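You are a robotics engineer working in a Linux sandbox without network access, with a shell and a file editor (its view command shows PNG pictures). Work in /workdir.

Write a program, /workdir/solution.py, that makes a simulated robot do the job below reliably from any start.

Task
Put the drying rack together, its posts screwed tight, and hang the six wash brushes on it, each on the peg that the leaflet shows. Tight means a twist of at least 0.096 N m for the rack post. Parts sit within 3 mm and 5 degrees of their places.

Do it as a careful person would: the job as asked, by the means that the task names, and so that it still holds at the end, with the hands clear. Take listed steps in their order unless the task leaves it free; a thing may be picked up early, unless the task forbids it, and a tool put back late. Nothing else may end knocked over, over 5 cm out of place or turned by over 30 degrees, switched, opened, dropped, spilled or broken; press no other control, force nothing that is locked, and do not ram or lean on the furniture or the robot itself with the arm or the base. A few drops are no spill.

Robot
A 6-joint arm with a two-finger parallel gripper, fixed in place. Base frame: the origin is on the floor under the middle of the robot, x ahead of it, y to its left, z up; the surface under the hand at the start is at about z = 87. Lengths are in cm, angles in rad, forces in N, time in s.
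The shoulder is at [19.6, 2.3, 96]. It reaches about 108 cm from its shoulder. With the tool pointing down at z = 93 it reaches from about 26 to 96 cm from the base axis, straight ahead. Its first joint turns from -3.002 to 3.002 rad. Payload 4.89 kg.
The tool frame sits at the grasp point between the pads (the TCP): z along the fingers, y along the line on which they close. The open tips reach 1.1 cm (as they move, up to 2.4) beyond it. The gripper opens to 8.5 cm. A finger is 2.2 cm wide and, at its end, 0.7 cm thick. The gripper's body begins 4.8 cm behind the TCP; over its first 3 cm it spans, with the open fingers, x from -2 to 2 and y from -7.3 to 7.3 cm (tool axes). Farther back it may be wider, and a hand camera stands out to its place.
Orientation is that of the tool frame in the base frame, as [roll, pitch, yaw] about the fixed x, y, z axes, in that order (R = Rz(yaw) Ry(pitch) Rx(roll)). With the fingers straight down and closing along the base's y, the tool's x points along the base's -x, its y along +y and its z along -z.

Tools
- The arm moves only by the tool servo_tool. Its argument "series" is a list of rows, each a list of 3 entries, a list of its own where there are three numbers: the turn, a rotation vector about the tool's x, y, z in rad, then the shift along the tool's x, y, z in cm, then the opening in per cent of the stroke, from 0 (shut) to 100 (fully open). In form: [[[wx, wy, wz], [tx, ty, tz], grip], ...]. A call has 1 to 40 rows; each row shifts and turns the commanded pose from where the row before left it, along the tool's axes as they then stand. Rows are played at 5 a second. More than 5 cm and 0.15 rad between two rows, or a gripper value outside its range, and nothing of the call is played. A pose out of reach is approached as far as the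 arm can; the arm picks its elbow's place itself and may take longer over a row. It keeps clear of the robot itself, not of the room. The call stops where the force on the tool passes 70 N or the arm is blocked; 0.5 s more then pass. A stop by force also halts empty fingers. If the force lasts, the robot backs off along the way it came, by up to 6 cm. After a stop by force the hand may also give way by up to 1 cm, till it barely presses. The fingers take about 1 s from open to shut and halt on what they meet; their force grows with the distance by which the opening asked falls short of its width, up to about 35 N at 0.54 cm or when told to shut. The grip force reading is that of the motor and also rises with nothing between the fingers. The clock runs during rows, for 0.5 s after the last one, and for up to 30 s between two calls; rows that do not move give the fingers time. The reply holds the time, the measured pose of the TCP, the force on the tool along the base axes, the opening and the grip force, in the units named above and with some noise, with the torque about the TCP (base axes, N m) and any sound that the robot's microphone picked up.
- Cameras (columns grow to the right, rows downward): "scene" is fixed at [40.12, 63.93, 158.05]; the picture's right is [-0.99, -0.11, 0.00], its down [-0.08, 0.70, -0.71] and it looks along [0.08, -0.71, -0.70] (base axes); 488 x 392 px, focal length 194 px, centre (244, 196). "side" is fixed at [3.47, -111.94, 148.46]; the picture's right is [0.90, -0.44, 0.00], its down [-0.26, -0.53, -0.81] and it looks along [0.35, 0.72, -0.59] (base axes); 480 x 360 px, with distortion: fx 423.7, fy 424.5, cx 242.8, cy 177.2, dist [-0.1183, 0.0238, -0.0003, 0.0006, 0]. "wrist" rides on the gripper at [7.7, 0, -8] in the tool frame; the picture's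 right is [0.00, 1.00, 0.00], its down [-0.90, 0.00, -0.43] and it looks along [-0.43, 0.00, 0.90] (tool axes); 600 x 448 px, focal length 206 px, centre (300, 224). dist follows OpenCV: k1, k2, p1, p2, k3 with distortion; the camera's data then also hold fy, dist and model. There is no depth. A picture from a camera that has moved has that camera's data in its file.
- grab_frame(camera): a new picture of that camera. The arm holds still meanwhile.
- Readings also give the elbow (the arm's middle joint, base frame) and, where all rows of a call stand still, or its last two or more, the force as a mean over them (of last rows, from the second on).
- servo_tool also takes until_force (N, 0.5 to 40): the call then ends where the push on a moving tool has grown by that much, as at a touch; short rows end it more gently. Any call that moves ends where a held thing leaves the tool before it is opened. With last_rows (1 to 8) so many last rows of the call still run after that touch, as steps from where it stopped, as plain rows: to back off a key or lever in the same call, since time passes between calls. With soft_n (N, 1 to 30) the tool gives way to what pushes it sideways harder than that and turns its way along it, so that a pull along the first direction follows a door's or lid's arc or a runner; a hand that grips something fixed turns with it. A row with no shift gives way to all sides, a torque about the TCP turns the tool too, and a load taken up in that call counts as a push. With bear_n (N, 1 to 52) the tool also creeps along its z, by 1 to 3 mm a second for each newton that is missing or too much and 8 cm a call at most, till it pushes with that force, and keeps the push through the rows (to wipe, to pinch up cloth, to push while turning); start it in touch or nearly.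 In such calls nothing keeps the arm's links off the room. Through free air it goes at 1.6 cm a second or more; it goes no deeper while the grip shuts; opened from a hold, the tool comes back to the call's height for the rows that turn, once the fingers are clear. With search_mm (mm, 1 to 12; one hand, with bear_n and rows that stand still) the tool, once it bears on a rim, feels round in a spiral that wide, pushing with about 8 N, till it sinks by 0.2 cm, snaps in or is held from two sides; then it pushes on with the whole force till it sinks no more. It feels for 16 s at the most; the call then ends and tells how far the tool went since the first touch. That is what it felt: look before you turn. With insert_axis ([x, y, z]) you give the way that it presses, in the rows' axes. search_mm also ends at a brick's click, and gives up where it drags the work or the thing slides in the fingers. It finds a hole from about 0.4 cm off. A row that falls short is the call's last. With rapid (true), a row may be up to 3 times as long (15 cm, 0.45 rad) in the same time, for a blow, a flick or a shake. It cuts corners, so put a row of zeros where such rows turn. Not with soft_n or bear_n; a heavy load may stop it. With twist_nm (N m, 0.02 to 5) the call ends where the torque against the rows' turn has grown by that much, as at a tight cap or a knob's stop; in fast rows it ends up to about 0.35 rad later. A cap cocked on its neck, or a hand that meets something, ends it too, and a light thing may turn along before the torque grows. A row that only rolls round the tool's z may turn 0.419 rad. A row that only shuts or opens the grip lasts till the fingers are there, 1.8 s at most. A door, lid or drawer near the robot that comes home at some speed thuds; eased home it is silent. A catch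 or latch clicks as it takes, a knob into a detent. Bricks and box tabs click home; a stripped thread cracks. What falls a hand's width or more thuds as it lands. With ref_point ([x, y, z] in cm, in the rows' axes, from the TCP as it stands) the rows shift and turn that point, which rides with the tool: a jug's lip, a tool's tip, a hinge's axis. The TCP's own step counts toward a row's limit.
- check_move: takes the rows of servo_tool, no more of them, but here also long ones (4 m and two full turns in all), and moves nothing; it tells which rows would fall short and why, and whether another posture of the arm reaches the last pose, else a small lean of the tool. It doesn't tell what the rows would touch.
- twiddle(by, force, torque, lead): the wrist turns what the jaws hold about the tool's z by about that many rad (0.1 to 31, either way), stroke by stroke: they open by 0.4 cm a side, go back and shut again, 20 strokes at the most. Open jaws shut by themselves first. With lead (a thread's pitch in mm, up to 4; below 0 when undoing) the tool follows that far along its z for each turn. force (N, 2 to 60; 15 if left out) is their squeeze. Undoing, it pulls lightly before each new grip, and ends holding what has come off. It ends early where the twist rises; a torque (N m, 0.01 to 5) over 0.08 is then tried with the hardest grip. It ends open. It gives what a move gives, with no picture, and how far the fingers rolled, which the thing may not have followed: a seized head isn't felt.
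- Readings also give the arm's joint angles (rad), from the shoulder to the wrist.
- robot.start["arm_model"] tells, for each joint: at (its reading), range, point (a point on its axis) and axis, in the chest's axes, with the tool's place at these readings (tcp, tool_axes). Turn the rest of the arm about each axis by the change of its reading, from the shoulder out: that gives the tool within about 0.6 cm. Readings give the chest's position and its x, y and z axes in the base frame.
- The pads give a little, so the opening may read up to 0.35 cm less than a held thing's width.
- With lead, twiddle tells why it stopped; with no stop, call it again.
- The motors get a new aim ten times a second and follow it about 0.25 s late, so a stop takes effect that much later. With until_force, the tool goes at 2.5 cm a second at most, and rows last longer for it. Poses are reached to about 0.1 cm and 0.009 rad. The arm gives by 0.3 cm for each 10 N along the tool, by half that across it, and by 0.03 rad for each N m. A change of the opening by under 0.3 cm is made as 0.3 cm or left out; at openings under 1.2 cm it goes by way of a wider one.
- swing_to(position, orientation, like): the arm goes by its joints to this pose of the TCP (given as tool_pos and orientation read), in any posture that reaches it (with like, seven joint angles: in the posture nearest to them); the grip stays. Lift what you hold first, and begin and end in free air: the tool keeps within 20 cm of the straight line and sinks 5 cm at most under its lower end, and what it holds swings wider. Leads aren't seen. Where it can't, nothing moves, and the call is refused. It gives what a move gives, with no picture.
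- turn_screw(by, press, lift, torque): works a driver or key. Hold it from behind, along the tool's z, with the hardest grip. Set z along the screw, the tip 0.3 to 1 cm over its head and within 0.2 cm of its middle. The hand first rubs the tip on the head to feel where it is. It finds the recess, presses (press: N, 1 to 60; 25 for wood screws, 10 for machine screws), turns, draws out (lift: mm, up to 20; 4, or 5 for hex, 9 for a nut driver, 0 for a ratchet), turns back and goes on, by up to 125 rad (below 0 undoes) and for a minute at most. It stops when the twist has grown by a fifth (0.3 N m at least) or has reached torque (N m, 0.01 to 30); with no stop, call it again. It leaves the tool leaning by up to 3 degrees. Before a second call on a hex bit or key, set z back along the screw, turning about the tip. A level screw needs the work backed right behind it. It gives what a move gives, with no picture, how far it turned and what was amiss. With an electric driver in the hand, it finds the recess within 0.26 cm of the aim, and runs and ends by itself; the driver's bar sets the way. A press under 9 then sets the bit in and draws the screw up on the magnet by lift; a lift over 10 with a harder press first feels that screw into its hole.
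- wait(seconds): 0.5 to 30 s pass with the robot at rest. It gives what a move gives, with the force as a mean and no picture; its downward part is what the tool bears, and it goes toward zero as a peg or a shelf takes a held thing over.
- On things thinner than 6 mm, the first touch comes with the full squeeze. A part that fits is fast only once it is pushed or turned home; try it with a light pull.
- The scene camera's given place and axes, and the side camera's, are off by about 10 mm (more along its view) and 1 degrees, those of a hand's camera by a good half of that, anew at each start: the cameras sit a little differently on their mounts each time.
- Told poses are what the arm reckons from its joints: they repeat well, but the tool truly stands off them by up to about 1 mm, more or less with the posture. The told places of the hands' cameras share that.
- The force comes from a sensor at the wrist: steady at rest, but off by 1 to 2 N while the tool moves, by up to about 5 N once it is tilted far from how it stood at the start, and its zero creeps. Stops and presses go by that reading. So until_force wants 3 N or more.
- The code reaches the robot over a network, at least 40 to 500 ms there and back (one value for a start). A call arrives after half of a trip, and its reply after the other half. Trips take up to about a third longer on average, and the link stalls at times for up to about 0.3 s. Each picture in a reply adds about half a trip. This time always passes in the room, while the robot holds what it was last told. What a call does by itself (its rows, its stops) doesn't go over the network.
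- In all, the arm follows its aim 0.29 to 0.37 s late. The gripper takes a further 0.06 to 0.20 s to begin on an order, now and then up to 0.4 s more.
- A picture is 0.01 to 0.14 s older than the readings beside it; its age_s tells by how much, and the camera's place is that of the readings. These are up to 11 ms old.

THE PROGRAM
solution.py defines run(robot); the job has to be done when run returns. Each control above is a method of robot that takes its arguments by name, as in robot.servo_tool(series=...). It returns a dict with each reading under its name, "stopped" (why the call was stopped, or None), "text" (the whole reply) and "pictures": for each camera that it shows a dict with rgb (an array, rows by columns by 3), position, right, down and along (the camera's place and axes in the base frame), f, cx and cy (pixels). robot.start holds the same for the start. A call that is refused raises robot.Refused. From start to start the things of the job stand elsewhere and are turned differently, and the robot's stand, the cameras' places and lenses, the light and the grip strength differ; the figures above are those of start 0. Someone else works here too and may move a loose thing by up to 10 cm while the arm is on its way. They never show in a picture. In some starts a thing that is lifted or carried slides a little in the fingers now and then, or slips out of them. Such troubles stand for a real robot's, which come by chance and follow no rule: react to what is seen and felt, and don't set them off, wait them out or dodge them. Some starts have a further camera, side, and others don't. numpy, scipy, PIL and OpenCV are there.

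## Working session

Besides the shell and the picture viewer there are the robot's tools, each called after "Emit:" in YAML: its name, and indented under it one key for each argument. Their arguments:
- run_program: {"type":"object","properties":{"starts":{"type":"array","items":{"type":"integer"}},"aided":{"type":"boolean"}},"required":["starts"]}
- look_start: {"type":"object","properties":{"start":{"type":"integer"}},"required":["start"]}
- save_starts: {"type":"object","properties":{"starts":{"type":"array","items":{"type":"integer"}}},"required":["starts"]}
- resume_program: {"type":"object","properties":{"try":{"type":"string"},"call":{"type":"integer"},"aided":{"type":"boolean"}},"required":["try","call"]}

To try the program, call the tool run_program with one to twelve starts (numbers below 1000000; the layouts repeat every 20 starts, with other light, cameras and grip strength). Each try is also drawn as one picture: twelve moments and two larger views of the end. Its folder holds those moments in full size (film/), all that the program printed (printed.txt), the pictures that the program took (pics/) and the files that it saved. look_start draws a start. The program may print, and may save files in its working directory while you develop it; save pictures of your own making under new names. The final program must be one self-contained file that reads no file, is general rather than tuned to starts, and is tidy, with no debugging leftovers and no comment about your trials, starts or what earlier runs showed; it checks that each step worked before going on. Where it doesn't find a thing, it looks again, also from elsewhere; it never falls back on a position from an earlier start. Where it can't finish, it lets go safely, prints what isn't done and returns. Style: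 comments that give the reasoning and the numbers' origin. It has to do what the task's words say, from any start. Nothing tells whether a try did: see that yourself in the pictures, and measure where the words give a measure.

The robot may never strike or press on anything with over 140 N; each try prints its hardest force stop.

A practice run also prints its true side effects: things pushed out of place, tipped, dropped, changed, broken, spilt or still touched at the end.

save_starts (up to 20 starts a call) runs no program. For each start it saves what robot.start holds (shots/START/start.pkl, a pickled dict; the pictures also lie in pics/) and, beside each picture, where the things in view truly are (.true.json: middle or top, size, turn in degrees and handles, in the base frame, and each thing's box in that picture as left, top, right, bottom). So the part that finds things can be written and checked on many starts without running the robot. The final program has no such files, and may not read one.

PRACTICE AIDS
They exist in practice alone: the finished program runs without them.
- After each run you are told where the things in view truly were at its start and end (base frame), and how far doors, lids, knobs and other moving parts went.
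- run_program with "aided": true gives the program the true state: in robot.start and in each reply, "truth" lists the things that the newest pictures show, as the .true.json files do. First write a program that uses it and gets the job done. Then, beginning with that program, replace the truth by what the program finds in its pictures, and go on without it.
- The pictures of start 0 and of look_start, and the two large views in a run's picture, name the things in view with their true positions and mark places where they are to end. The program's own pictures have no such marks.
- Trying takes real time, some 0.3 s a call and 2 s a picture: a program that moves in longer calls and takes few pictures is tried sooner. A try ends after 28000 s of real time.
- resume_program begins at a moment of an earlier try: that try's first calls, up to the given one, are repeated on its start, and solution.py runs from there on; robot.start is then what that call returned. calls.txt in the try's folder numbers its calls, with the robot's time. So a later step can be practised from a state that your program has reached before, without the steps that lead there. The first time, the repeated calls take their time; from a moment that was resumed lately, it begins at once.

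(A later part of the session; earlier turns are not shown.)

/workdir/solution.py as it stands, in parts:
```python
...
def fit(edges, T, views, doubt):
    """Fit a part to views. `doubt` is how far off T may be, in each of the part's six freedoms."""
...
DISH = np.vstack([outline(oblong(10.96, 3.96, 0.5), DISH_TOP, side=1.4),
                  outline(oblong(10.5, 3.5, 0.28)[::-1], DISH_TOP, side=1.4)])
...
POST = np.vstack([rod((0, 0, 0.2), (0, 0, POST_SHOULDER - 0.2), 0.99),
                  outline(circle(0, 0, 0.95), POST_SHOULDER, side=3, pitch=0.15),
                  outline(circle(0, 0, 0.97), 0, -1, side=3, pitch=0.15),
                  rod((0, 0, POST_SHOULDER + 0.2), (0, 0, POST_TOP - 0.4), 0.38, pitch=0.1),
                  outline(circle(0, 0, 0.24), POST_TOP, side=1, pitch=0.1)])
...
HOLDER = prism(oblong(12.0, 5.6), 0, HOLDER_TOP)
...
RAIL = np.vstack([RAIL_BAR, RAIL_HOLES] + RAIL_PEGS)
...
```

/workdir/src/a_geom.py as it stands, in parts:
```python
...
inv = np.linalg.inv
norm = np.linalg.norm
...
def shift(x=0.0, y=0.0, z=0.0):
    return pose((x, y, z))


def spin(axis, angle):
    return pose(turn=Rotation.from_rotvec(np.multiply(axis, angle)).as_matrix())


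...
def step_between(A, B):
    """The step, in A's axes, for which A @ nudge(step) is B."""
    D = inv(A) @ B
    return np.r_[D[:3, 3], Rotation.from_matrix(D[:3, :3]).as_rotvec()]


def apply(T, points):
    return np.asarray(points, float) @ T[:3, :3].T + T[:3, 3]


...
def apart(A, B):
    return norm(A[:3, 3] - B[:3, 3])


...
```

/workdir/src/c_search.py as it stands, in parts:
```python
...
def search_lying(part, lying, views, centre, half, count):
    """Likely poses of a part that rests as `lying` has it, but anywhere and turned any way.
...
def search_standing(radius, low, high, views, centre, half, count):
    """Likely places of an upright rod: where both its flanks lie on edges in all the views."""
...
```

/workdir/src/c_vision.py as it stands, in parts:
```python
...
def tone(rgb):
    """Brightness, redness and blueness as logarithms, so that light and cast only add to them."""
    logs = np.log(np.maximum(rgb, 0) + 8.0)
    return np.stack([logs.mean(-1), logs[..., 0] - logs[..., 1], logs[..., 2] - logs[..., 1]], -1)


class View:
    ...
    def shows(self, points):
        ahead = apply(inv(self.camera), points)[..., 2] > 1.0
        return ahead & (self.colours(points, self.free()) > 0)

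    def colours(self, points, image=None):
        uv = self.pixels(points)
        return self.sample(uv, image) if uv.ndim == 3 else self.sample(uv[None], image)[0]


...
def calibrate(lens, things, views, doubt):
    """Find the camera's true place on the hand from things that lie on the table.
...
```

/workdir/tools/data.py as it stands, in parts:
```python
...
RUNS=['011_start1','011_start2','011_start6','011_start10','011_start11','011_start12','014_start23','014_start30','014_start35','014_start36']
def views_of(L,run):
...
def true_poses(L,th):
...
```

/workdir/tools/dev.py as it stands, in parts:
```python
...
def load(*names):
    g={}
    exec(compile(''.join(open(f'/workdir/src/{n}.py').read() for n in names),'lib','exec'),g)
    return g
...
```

```bash
cd /workdir/tools; cat > t12.py <<'E'
from data import *
import time
L=load('a_geom','c_vision','c_search','d_parts'); globals().update(L)
CAL={}
for r in RUNS:
    V,lens,th=views_of(L,r); TT=true_poses(L,th); T0=TT['base'][0]
    W=[v for v in V if v.tag=='survey'][:1]+[v for v in V if v.tag=='cal']; T=T0
    for d in ((2,2,2,.015,.015,.03),(1,1,1,.01,.01,.02),(.2,.2,.2,.005,.005,.005)):
        (T,),res,ns=calibrate(lens,[(BASE.edges,T)],W,d)
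    CAL[r]=(lens.mount.copy(),T.copy()); print(r,step_between(T0,T),np.median(res),ns)
pickle.dump(CAL,open('cal.pkl','wb'))
E
python3 t12.py
cat > t13.py <<'E'
from data import *
import time
L=load('a_geom','c_vision','c_search','d_parts'); globals().update(L)
CAL=pickle.load(open('cal.pkl','rb'))
def likeness(part,T,views):
    p=apply(T,part.paint); a=[part.likeness(tone(v.colours(p))-v.wood)[v.shows(p)] for v in views]; a=np.concatenate(a)
    return a.mean() if len(a) else 0
A={}
for r in RUNS:
    V,lens,th=views_of(L,r); TT=true_poses(L,th); lens.mount,B=CAL[r]; lens.doubt_px=4; z=B[2,3]
    W=[v for v in V if v.tag=='survey'][:2]
    c=(B[:2,3]+TT['rest'][0][:2,3])/2
    print(r)
    for P,k,dz in [(DISH,'dish',0),(RAIL,'rail',0),(HOLDER,'holder',0),(REST,'rest',0)]+[(b,b.name.split()[0],1.55) for b in BRUSHES]:
        t0=time.time(); cand=search_lying(P,shift(z=z+dz),W,c,38,5); t1=time.time()
        out=[]
        for t in cand:
            f=fit(P.edges,t,W,(.4,.4,0,0,0,.05))
            e=min(apart(f.T,T) for T in TT[k]) if k in TT else 99
            out.append('[%s%.2f s%.2f l%.2f]'%('*' if e<.5 else ' ',e,f.support,likeness(P,f.T,W)))
            if e<.5:
                for v in W: A.setdefault(k,[]).append(np.median(tone(v.colours(apply(f.T,P.paint))),0)-v.wood)
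        print('  %-7s'%k,*out,'%.1f %.1f'%(t1-t0,time.time()-t1))
    t0=time.time(); cand=search_standing(0.99,z+3,z+16,W,c,38,5); out=[]
    for xy in cand:
        f=fit(POST.edges,shift(*xy,z+1.2),W,(.4,.4,0,0,0,0)); e=min(apart(f.T,T) for T in TT['post'])
        out.append('[%s%.2f s%.2f l%.2f]'%('*' if e<.5 else ' ',e,f.support,likeness(POST,f.T,W)))
    print('  post   ',*out,'%.1f'%(time.time()-t0))
for k,a in A.items(): a=np.array(a); print(k,len(a),np.percentile(a,5,axis=0),np.median(a,0),np.percentile(a,95,axis=0))
E
python3 t13.py > t13.txt; head -50 t13.txt; tail -10 t13.txt
```

```text
011_start1 [ 0.071 -0.032 -0.041  0.     0.    -0.   ] 0.33051586901953145 10
011_start2 [-0.045  0.057  0.022  0.     0.     0.008] 0.3812282310640641 8
011_start6 [-0.002  0.048  0.066  0.     0.     0.006] 0.5509201250124163 9
011_start10 [-0.009  0.005  0.041  0.     0.    -0.006] 0.4615899876190866 7
011_start11 [ 0.025  0.012 -0.013  0.     0.    -0.002] 0.24897482892126233 9
011_start12 [-0.066  0.055  0.088  0.     0.    -0.004] 0.2755882627909346 8
014_start23 [ 0.004  0.016  0.006  0.     0.    -0.009] 0.38764494585938103 8
014_start30 [-0.048  0.016  0.069  0.     0.    -0.005] 0.3368201481621889 7
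014_start35 [ 0.004 -0.025  0.021  0.     0.    -0.004] 0.3505524730266433 8
014_start36 [-0.047 -0.024 -0.024  0.     0.    -0.007] 0.18536240531280435 4
011_start1
  dish    [*0.05 s0.82 l0.91] [*0.04 s0.83 l0.94] [ 22.66 s0.53 l0.96] [ 36.12 s0.70 l0.96] [ 20.45 s0.55 l0.81] 1.4 0.3
  rail    [*0.06 s0.72 l0.90] [ 3.76 s0.50 l0.90] [*0.06 s0.50 l0.90] [ 3.82 s0.52 l0.84] [ 7.58 s0.49 l0.73] 3.8 0.6
  holder  [*0.08 s0.71 l0.66] [ 15.58 s0.30 l0.53] [ 13.52 s0.41 l0.63] [ 14.00 s0.39 l0.68] [ 14.34 s0.61 l0.57] 0.6 0.3
  rest    [ 41.54 s0.51 l0.18] [ 35.99 s0.51 l0.18] [ 29.03 s0.50 l0.17] [ 27.63 s0.37 l0.13] [ 23.89 s0.26 l0.06] 0.8 0.5
  red     [*0.08 s0.83 l0.95] [ 9.07 s0.39 l0.91] [ 12.31 s0.68 l0.00] [ 45.47 s0.29 l0.02] [ 39.93 s0.34 l0.02] 4.4 0.3
  yellow  [*0.05 s0.83 l0.85] [ 8.25 s0.36 l0.78] [ 12.38 s0.68 l0.00] [ 20.60 s0.61 l0.02] [ 39.45 s0.36 l0.06] 4.4 0.3
  green   [*0.09 s0.83 l0.74] [ 7.95 s0.33 l0.71] [ 20.35 s0.67 l0.00] [ 16.44 s0.67 l0.00] [ 50.81 s0.33 l0.03] 4.1 0.3
  blue    [*0.04 s0.80 l0.98] [ 7.71 s0.49 l0.91] [ 16.47 s0.59 l0.02] [ 12.32 s0.64 l0.01] [ 40.45 s0.32 l0.02] 3.6 0.2
  white   [*0.05 s0.84 l0.96] [ 7.25 s0.49 l0.88] [ 27.33 s0.44 l0.97] [ 25.76 s0.46 l0.97] [ 25.35 s0.39 l0.95] 3.3 0.2
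  black   [*0.06 s0.82 l0.93] [ 7.31 s0.52 l0.90] [ 8.30 s0.68 l0.01] [ 18.38 s0.24 l0.75] [ 15.99 s0.51 l0.57] 3.1 0.2
  post    [*0.05 s0.75 l0.79] [*0.05 s0.73 l0.89] [ 23.29 s0.28 l0.13] [ 22.00 s0.30 l0.09] [ 19.48 s0.39 l0.46] 0.6
011_start2
  dish    [*0.31 s0.68 l0.97] [*0.15 s0.69 l0.94] [ 19.17 s0.51 l0.97] [ 22.95 s0.51 l0.80] [ 18.13 s0.42 l0.33] 1.5 0.3
  rail    [*0.10 s0.61 l0.94] [ 3.76 s0.46 l0.90] [ 3.79 s0.43 l0.91] [*0.10 s0.37 l0.94] [ 7.54 s0.35 l0.78] 3.6 0.6
  holder  [*0.14 s0.68 l0.67] [ 19.06 s0.27 l0.62] [ 17.54 s0.38 l0.55] [ 21.13 s0.31 l0.65] [ 16.97 s0.46 l0.48] 0.6 0.3
  rest    [ 31.38 s0.40 l0.09] [ 44.38 s0.43 l0.09] [ 19.23 s0.33 l0.15] [ 27.36 s0.45 l0.09] [ 51.50 s0.46 l0.09] 0.7 0.4
  red     [*0.12 s0.77 l0.90] [ 8.65 s0.35 l0.87] [ 12.51 s0.66 l0.00] [ 17.54 s0.28 l0.01] [ 19.95 s0.19 l0.01] 4.3 0.3
  yellow  [*0.13 s0.77 l0.87] [ 8.29 s0.36 l0.84] [ 12.27 s0.63 l0.00] [ 25.60 s0.28 l0.00] [ 30.40 s0.17 l0.01] 4.3 0.3
  green   [*0.15 s0.76 l0.83] [ 7.87 s0.30 l0.79] [ 20.56 s0.66 l0.00] [ 15.93 s0.35 l0.04] [ 16.64 s0.67 l0.00] 4.1 0.3
  blue    [*0.16 s0.79 l0.97] [ 7.67 s0.43 l0.92] [ 16.38 s0.58 l0.02] [ 22.51 s0.35 l0.05] [ 12.10 s0.58 l0.01] 3.6 0.2
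  white   [*0.06 s0.73 l0.99] [ 7.62 s0.44 l0.95] [ 42.03 s0.46 l0.97] [ 50.19 s0.38 l0.96] [ 25.07 s0.43 l0.92] 3.4 0.2
  black   [*0.08 s0.59 l0.94] [ 6.77 s0.38 l0.88] [ 8.22 s0.58 l0.01] [ 23.80 s0.21 l0.16] [ 20.67 s0.24 l0.45] 3.1 0.2
  post    [*0.04 s0.66 l0.89] [ 27.36 s0.38 l0.09] [ 13.19 s0.31 l0.00] [ 9.94 s0.35 l0.09] [*0.13 s0.60 l0.81] 0.6
011_start6
  dish    [*0.34 s0.69 l0.96] [*0.13 s0.69 l0.91] [ 19.08 s0.53 l0.95] [ 36.14 s0.53 l0.86] [ 15.58 s0.39 l0.00] 1.3 0.3
  rail    [*0.12 s0.70 l0.93] [ 3.74 s0.52 l0.89] [ 3.82 s0.48 l0.89] [*0.13 s0.54 l0.93] [ 7.48 s0.44 l0.80] 3.5 0.7
  holder  [*0.10 s0.67 l0.69] [ 31.76 s0.18 l0.53] [ 32.71 s0.55 l0.04] [ 35.60 s0.50 l0.10] [ 33.80 s0.16 l0.56] 0.6 0.1
  rest    [ 43.79 s0.49 l0.12] [ 15.71 s0.76 l0.01] [ 18.26 s0.65 l0.03] [ 16.22 s0.95 l0.00] [ 21.69 s0.60 l0.07] 0.8 0.3
  red     [*0.12 s0.82 l0.86] [ 8.66 s0.37 l0.83] [ 25.47 s0.71 l0.00] [ 12.32 s0.70 l0.00] [ 16.41 s0.25 l0.01] 4.3 0.3
  yellow  [*0.14 s0.86 l0.71] [ 8.40 s0.36 l0.69] [ 19.30 s0.31 l0.00] [ 12.38 s0.69 l0.00] [ 20.73 s0.28 l0.00] 4.2 0.2
  green   [*0.12 s0.83 l0.75] [ 7.83 s0.36 l0.69] [ 19.08 s0.28 l0.02] [ 20.94 s0.34 l0.01] [ 17.58 s0.27 l0.04] 3.8 0.2
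  blue    [*0.15 s0.81 l0.95] [ 7.45 s0.44 l0.89] [ 18.74 s0.27 l0.07] [ 22.76 s0.51 l0.04] [ 17.68 s0.29 l0.03] 3.4 0.2
  white   [*0.09 s0.84 l0.98] [ 7.41 s0.51 l0.90] [ 34.83 s0.42 l0.98] [ 28.89 s0.54 l0.92] [ 49.22 s0.47 l0.95] 3.6 0.3
  black   [*0.17 s0.76 l0.93] [ 7.12 s0.43 l0.89] [ 19.89 s0.51 l0.49] [ 16.50 s0.30 l0.28] [ 17.18 s0.20 l0.34] 3.2 0.2
  post    [*0.08 s0.77 l0.79] [ 9.34 s0.41 l0.01] [ 28.51 s0.35 l0.10] [ 12.12 s0.42 l0.01] [*0.09 s0.73 l0.68] 0.6
011_start10
  dish    [*0.07 s0.80 l0.93] [*0.05 s0.78 l0.93] [ 22.55 s0.56 l0.96] [ 22.82 s0.57 l0.74] [ 37.25 s0.62 l0.85] 1.3 0.3
  rail    [*0.11 s0.71 l0.93] [ 3.69 s0.50 l0.91] [ 3.90 s0.49 l0.89] [*0.09 s0.45 l0.93] [ 7.48 s0.42 l0.81] 3.4 0.5
  holder  [*0.10 s0.76 l0.63] [ 22.64 s0.58 l0.71] [ 17.31 s0.48 l0.66] [ 17.28 s0.41 l0.67] [ 14.58 s0.39 l0.34] 0.6 0.2
  rest    [ 46.56 s0.52 l0.11] [ 35.10 s0.48 l0.52] [ 35.22 s0.34 l0.10] [ 43.50 s0.31 l0.09] [ 40.40 s0.32 l0.09] 0.7 0.5
  red     [*0.12 s0.85 l0.89] [ 8.59 s0.36 l0.85] [ 12.38 s0.67 l0.00] [ 28.34 s0.56 l0.01] [ 28.34 s0.51 l0.01] 4.1 0.2
  yellow  [*0.15 s0.83 l0.83] [ 8.41 s0.37 l0.78] [ 12.39 s0.66 l0.00] [ 20.41 s0.62 l0.01] [ 37.52 s0.55 l0.00] 4.2 0.3
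  green   [*0.08 s0.83 l0.82] [ 7.89 s0.39 l0.78] [ 20.45 s0.67 l0.00] [ 16.52 s0.66 l0.00] [ 40.15 s0.35 l0.01] 3.8 0.3
  blue    [*0.08 s0.81 l0.96] [ 7.60 s0.47 l0.91] [ 16.43 s0.66 l0.01] [ 54.51 s0.35 l0.01] [ 12.25 s0.66 l0.01] 3.3 0.3
  white   [*0.07 s0.86 l0.96] [ 7.41 s0.56 l0.88] [ 32.77 s0.47 l0.98] [ 27.84 s0.53 l0.98] [ 31.84 s0.49 l0.99] 3.3 0.2
  black   [*0.08 s0.74 l0.92] [ 7.17 s0.47 l0.88] [ 9.78 s0.49 l0.73] [ 8.23 s0.71 l0.01] [ 37.62 s0.57 l0.26] 3.2 0.3
  post    [*0.04 s0.71 l0.78] [ 12.47 s0.51 l0.01] [*0.08 s0.67 l0.67] [ 13.83 s0.49 l0.01] [ 25.05 s0.36 l0.13] 0.6
011_start11
  dish    [*0.02 s0.87 l0.90] [*0.06 s0.82 l0.90] [ 21.68 s0.49 l0.95] [ 38.01 s0.66 l0.93] [ 29.93 s0.51 l0.79] 1.3 0.2
  post    [*0.02 s0.73 l0.87] [ 14.91 s0.40 l0.01] [*0.07 s0.69 l0.78] [ 12.19 s0.40 l0.04] [ 17.92 s0.40 l0.01] 0.7
dish 40 [ 0.161 -0.166  0.151] [ 0.33  -0.155  0.172] [ 0.422 -0.139  0.189]
rail 40 [ 0.073 -0.007 -0.097] [ 0.154  0.016 -0.071] [ 0.236  0.028 -0.051]
holder 20 [-1.027  0.122 -0.141] [-0.847  0.156 -0.103] [-0.687  0.165 -0.056]
red 20 [-0.873  1.001 -0.006] [-0.758  1.067  0.013] [-0.65   1.128  0.04 ]
yellow 20 [-0.504  0.032 -1.598] [-0.428  0.043 -1.449] [-0.351  0.058 -1.327]
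green 20 [-0.677 -0.834 -0.295] [-0.615 -0.803 -0.273] [-0.355 -0.617 -0.173]
blue 20 [-0.688 -0.699  0.769] [-0.581 -0.673  0.789] [-0.503 -0.63   0.806]
white 20 [ 0.247 -0.148  0.121] [ 0.322 -0.137  0.139] [ 0.406 -0.119  0.147]
black 20 [-1.268 -0.121  0.146] [-1.158 -0.114  0.16 ] [-1.079 -0.097  0.174]
```

```bash
cd /workdir; cat > tools/layouts.py <<'E'
import json,glob,pickle,numpy as np
def layout(s):
    th={}
    for f in sorted(glob.glob(f'/workdir/shots/{s}/pics/*.true.json')):
        j=json.load(open(f)); j=j if isinstance(j,list) else j.get('things',j)
        for t in j: th[(t['name'],tuple(t['centre']))]=t
    return list(th.values()),pickle.load(open(f'/workdir/shots/{s}/start.pkl','rb'))
E
cd tools; cat > t14.py <<'E'
from data import *
from layouts import *
L=load('a_geom'); globals().update(L)
for s in range(20):
    th,st=layout(s); T=true_poses(L,th); D=T['base'][0]
    if apply(inv(D),T['rail'][0][:3,3])[1]>0: D=D@spin(Z,np.pi)
    jar=[t for t in th if t['name']=='lid']
    P=[apply(inv(D),p[:3,3])[:2] for p in T.get('post',[])]
    j=apply(inv(D),jar[0]['centre']) if jar else np.full(3,np.nan)
    print(s,'jar',j.round(1),jar[0]['size'] if jar else '','posts',*[p.round(1) for p in P],'gap',[round(norm(p-j[:2])-5,1) for p in P],sorted({t['name'] for t in th if not any(k in t['name'] for k in ('brush','post','rail','dish','base'))}))
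E
python3 t14.py; cat ../runs/011_start1/printed.txt | tail -3; ls ../runs/011_start1
```

```text
0 jar [-32.6  16.2  16.7] [10.0, 10.0, 2.5] posts [-32.1   2. ] [-25.7   2.2] gap [np.float64(9.2), np.float64(10.6)] ['lid']
1 jar [-30.5  14.   16.7] [10.0, 10.0, 2.5] posts [-29.3  -2.3] [-23.2  -0.5] gap [np.float64(11.4), np.float64(11.2)] ['glass storage jar', 'lid']
2 jar [-33.9   8.8  16.7] [10.0, 10.0, 2.5] posts [-27.   -2.5] [-21.   -4.8] gap [np.float64(8.3), np.float64(13.8)] ['glass storage jar', 'lid']
3 jar [-38.1   9.   16.7] [10.0, 10.0, 2.5] posts [-35.1  -7.5] [-28.9  -6.1] gap [np.float64(11.7), np.float64(12.6)] ['glass storage jar', 'lid']
4 jar [-32.8  17.5  16.7] [10.0, 10.0, 2.5] posts [-34.1   5.7] [-28.1   3.5] gap [np.float64(6.9), np.float64(9.8)] ['glass storage jar', 'lid']
5 jar [nan nan nan]  posts [-34.9  -6.8] [-28.4  -6.2] gap [np.float64(nan), np.float64(nan)] []
6 jar [-34.7  10.2  16.7] [10.0, 10.0, 2.5] posts [-26.8  -0. ] [-20.8  -2.3] gap [np.float64(7.9), np.float64(13.7)] ['glass storage jar', 'lid']
7 jar [-33.5  12.1  16.7] [10.0, 10.0, 2.5] posts [-32.8   1. ] [-26.4   1.9] gap [np.float64(6.1), np.float64(7.4)] ['glass storage jar', 'lid']
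8 jar [-29.9  11.7  16.7] [10.0, 10.0, 2.5] posts [-27.6  -3.5] [-21.5  -2.2] gap [np.float64(10.3), np.float64(11.2)] ['glass storage jar', 'lid']
9 jar [-35.5  13.   16.7] [10.0, 10.0, 2.5] posts [-24.4  -1.6] [-18.7   1.5] gap [np.float64(13.3), np.float64(15.3)] ['glass storage jar', 'lid']
10 jar [nan nan nan]  posts [-35.2   0.5] [-29.7  -2.6] gap [np.float64(nan), np.float64(nan)] []
11 jar [nan nan nan]  posts [-27.8   0.9] [-21.5  -0.3] gap [np.float64(nan), np.float64(nan)] ['art cupboard drawer', 'dropper']
12 jar [-32.9  10.6  16.7] [10.0, 10.0, 2.5] posts [-29.   -3.6] [-23.3  -0.7] gap [np.float64(9.8), np.float64(9.8)] ['glass storage jar', 'lid']
13 jar [nan nan nan]  posts [-26.3   0.6] [-19.9   1.3] gap [np.float64(nan), np.float64(nan)] []
14 jar [nan nan nan]  posts [-28.2  -0. ] [-21.8  -0.6] gap [np.float64(nan), np.float64(nan)] []
15 jar [nan nan nan]  posts [-26.4   5.3] [-20.1   7. ] gap [np.float64(nan), np.float64(nan)] []
16 jar [nan nan nan]  posts [-28.2   1.4] [-21.9  -0. ] gap [np.float64(nan), np.float64(nan)] []
17 jar [-36.8   9.3  16.7] [10.0, 10.0, 2.5] posts [-29.4  -4.9] [-23.4  -2.5] gap [np.float64(11.0), np.float64(12.8)] ['glass storage jar', 'lid']
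18 jar [nan nan nan]  posts [-30.1   3.8] [-24.1   1.8] gap [np.float64(nan), np.float64(nan)] []
19 jar [-29.4  12.4  16.7] [10.0, 10.0, 2.5] posts [-28.9  -1.3] [-22.5  -2.3] gap [np.float64(8.7), np.float64(11.2)] ['glass storage jar', 'lid']
leaflet [ 4.703 17.321 13.3  ] 2.000000000000014 [42.0, 19.3, 26.5] 0
calls.txt
film
film.png
pics
printed.txt
shots.pkl
solution.py
```

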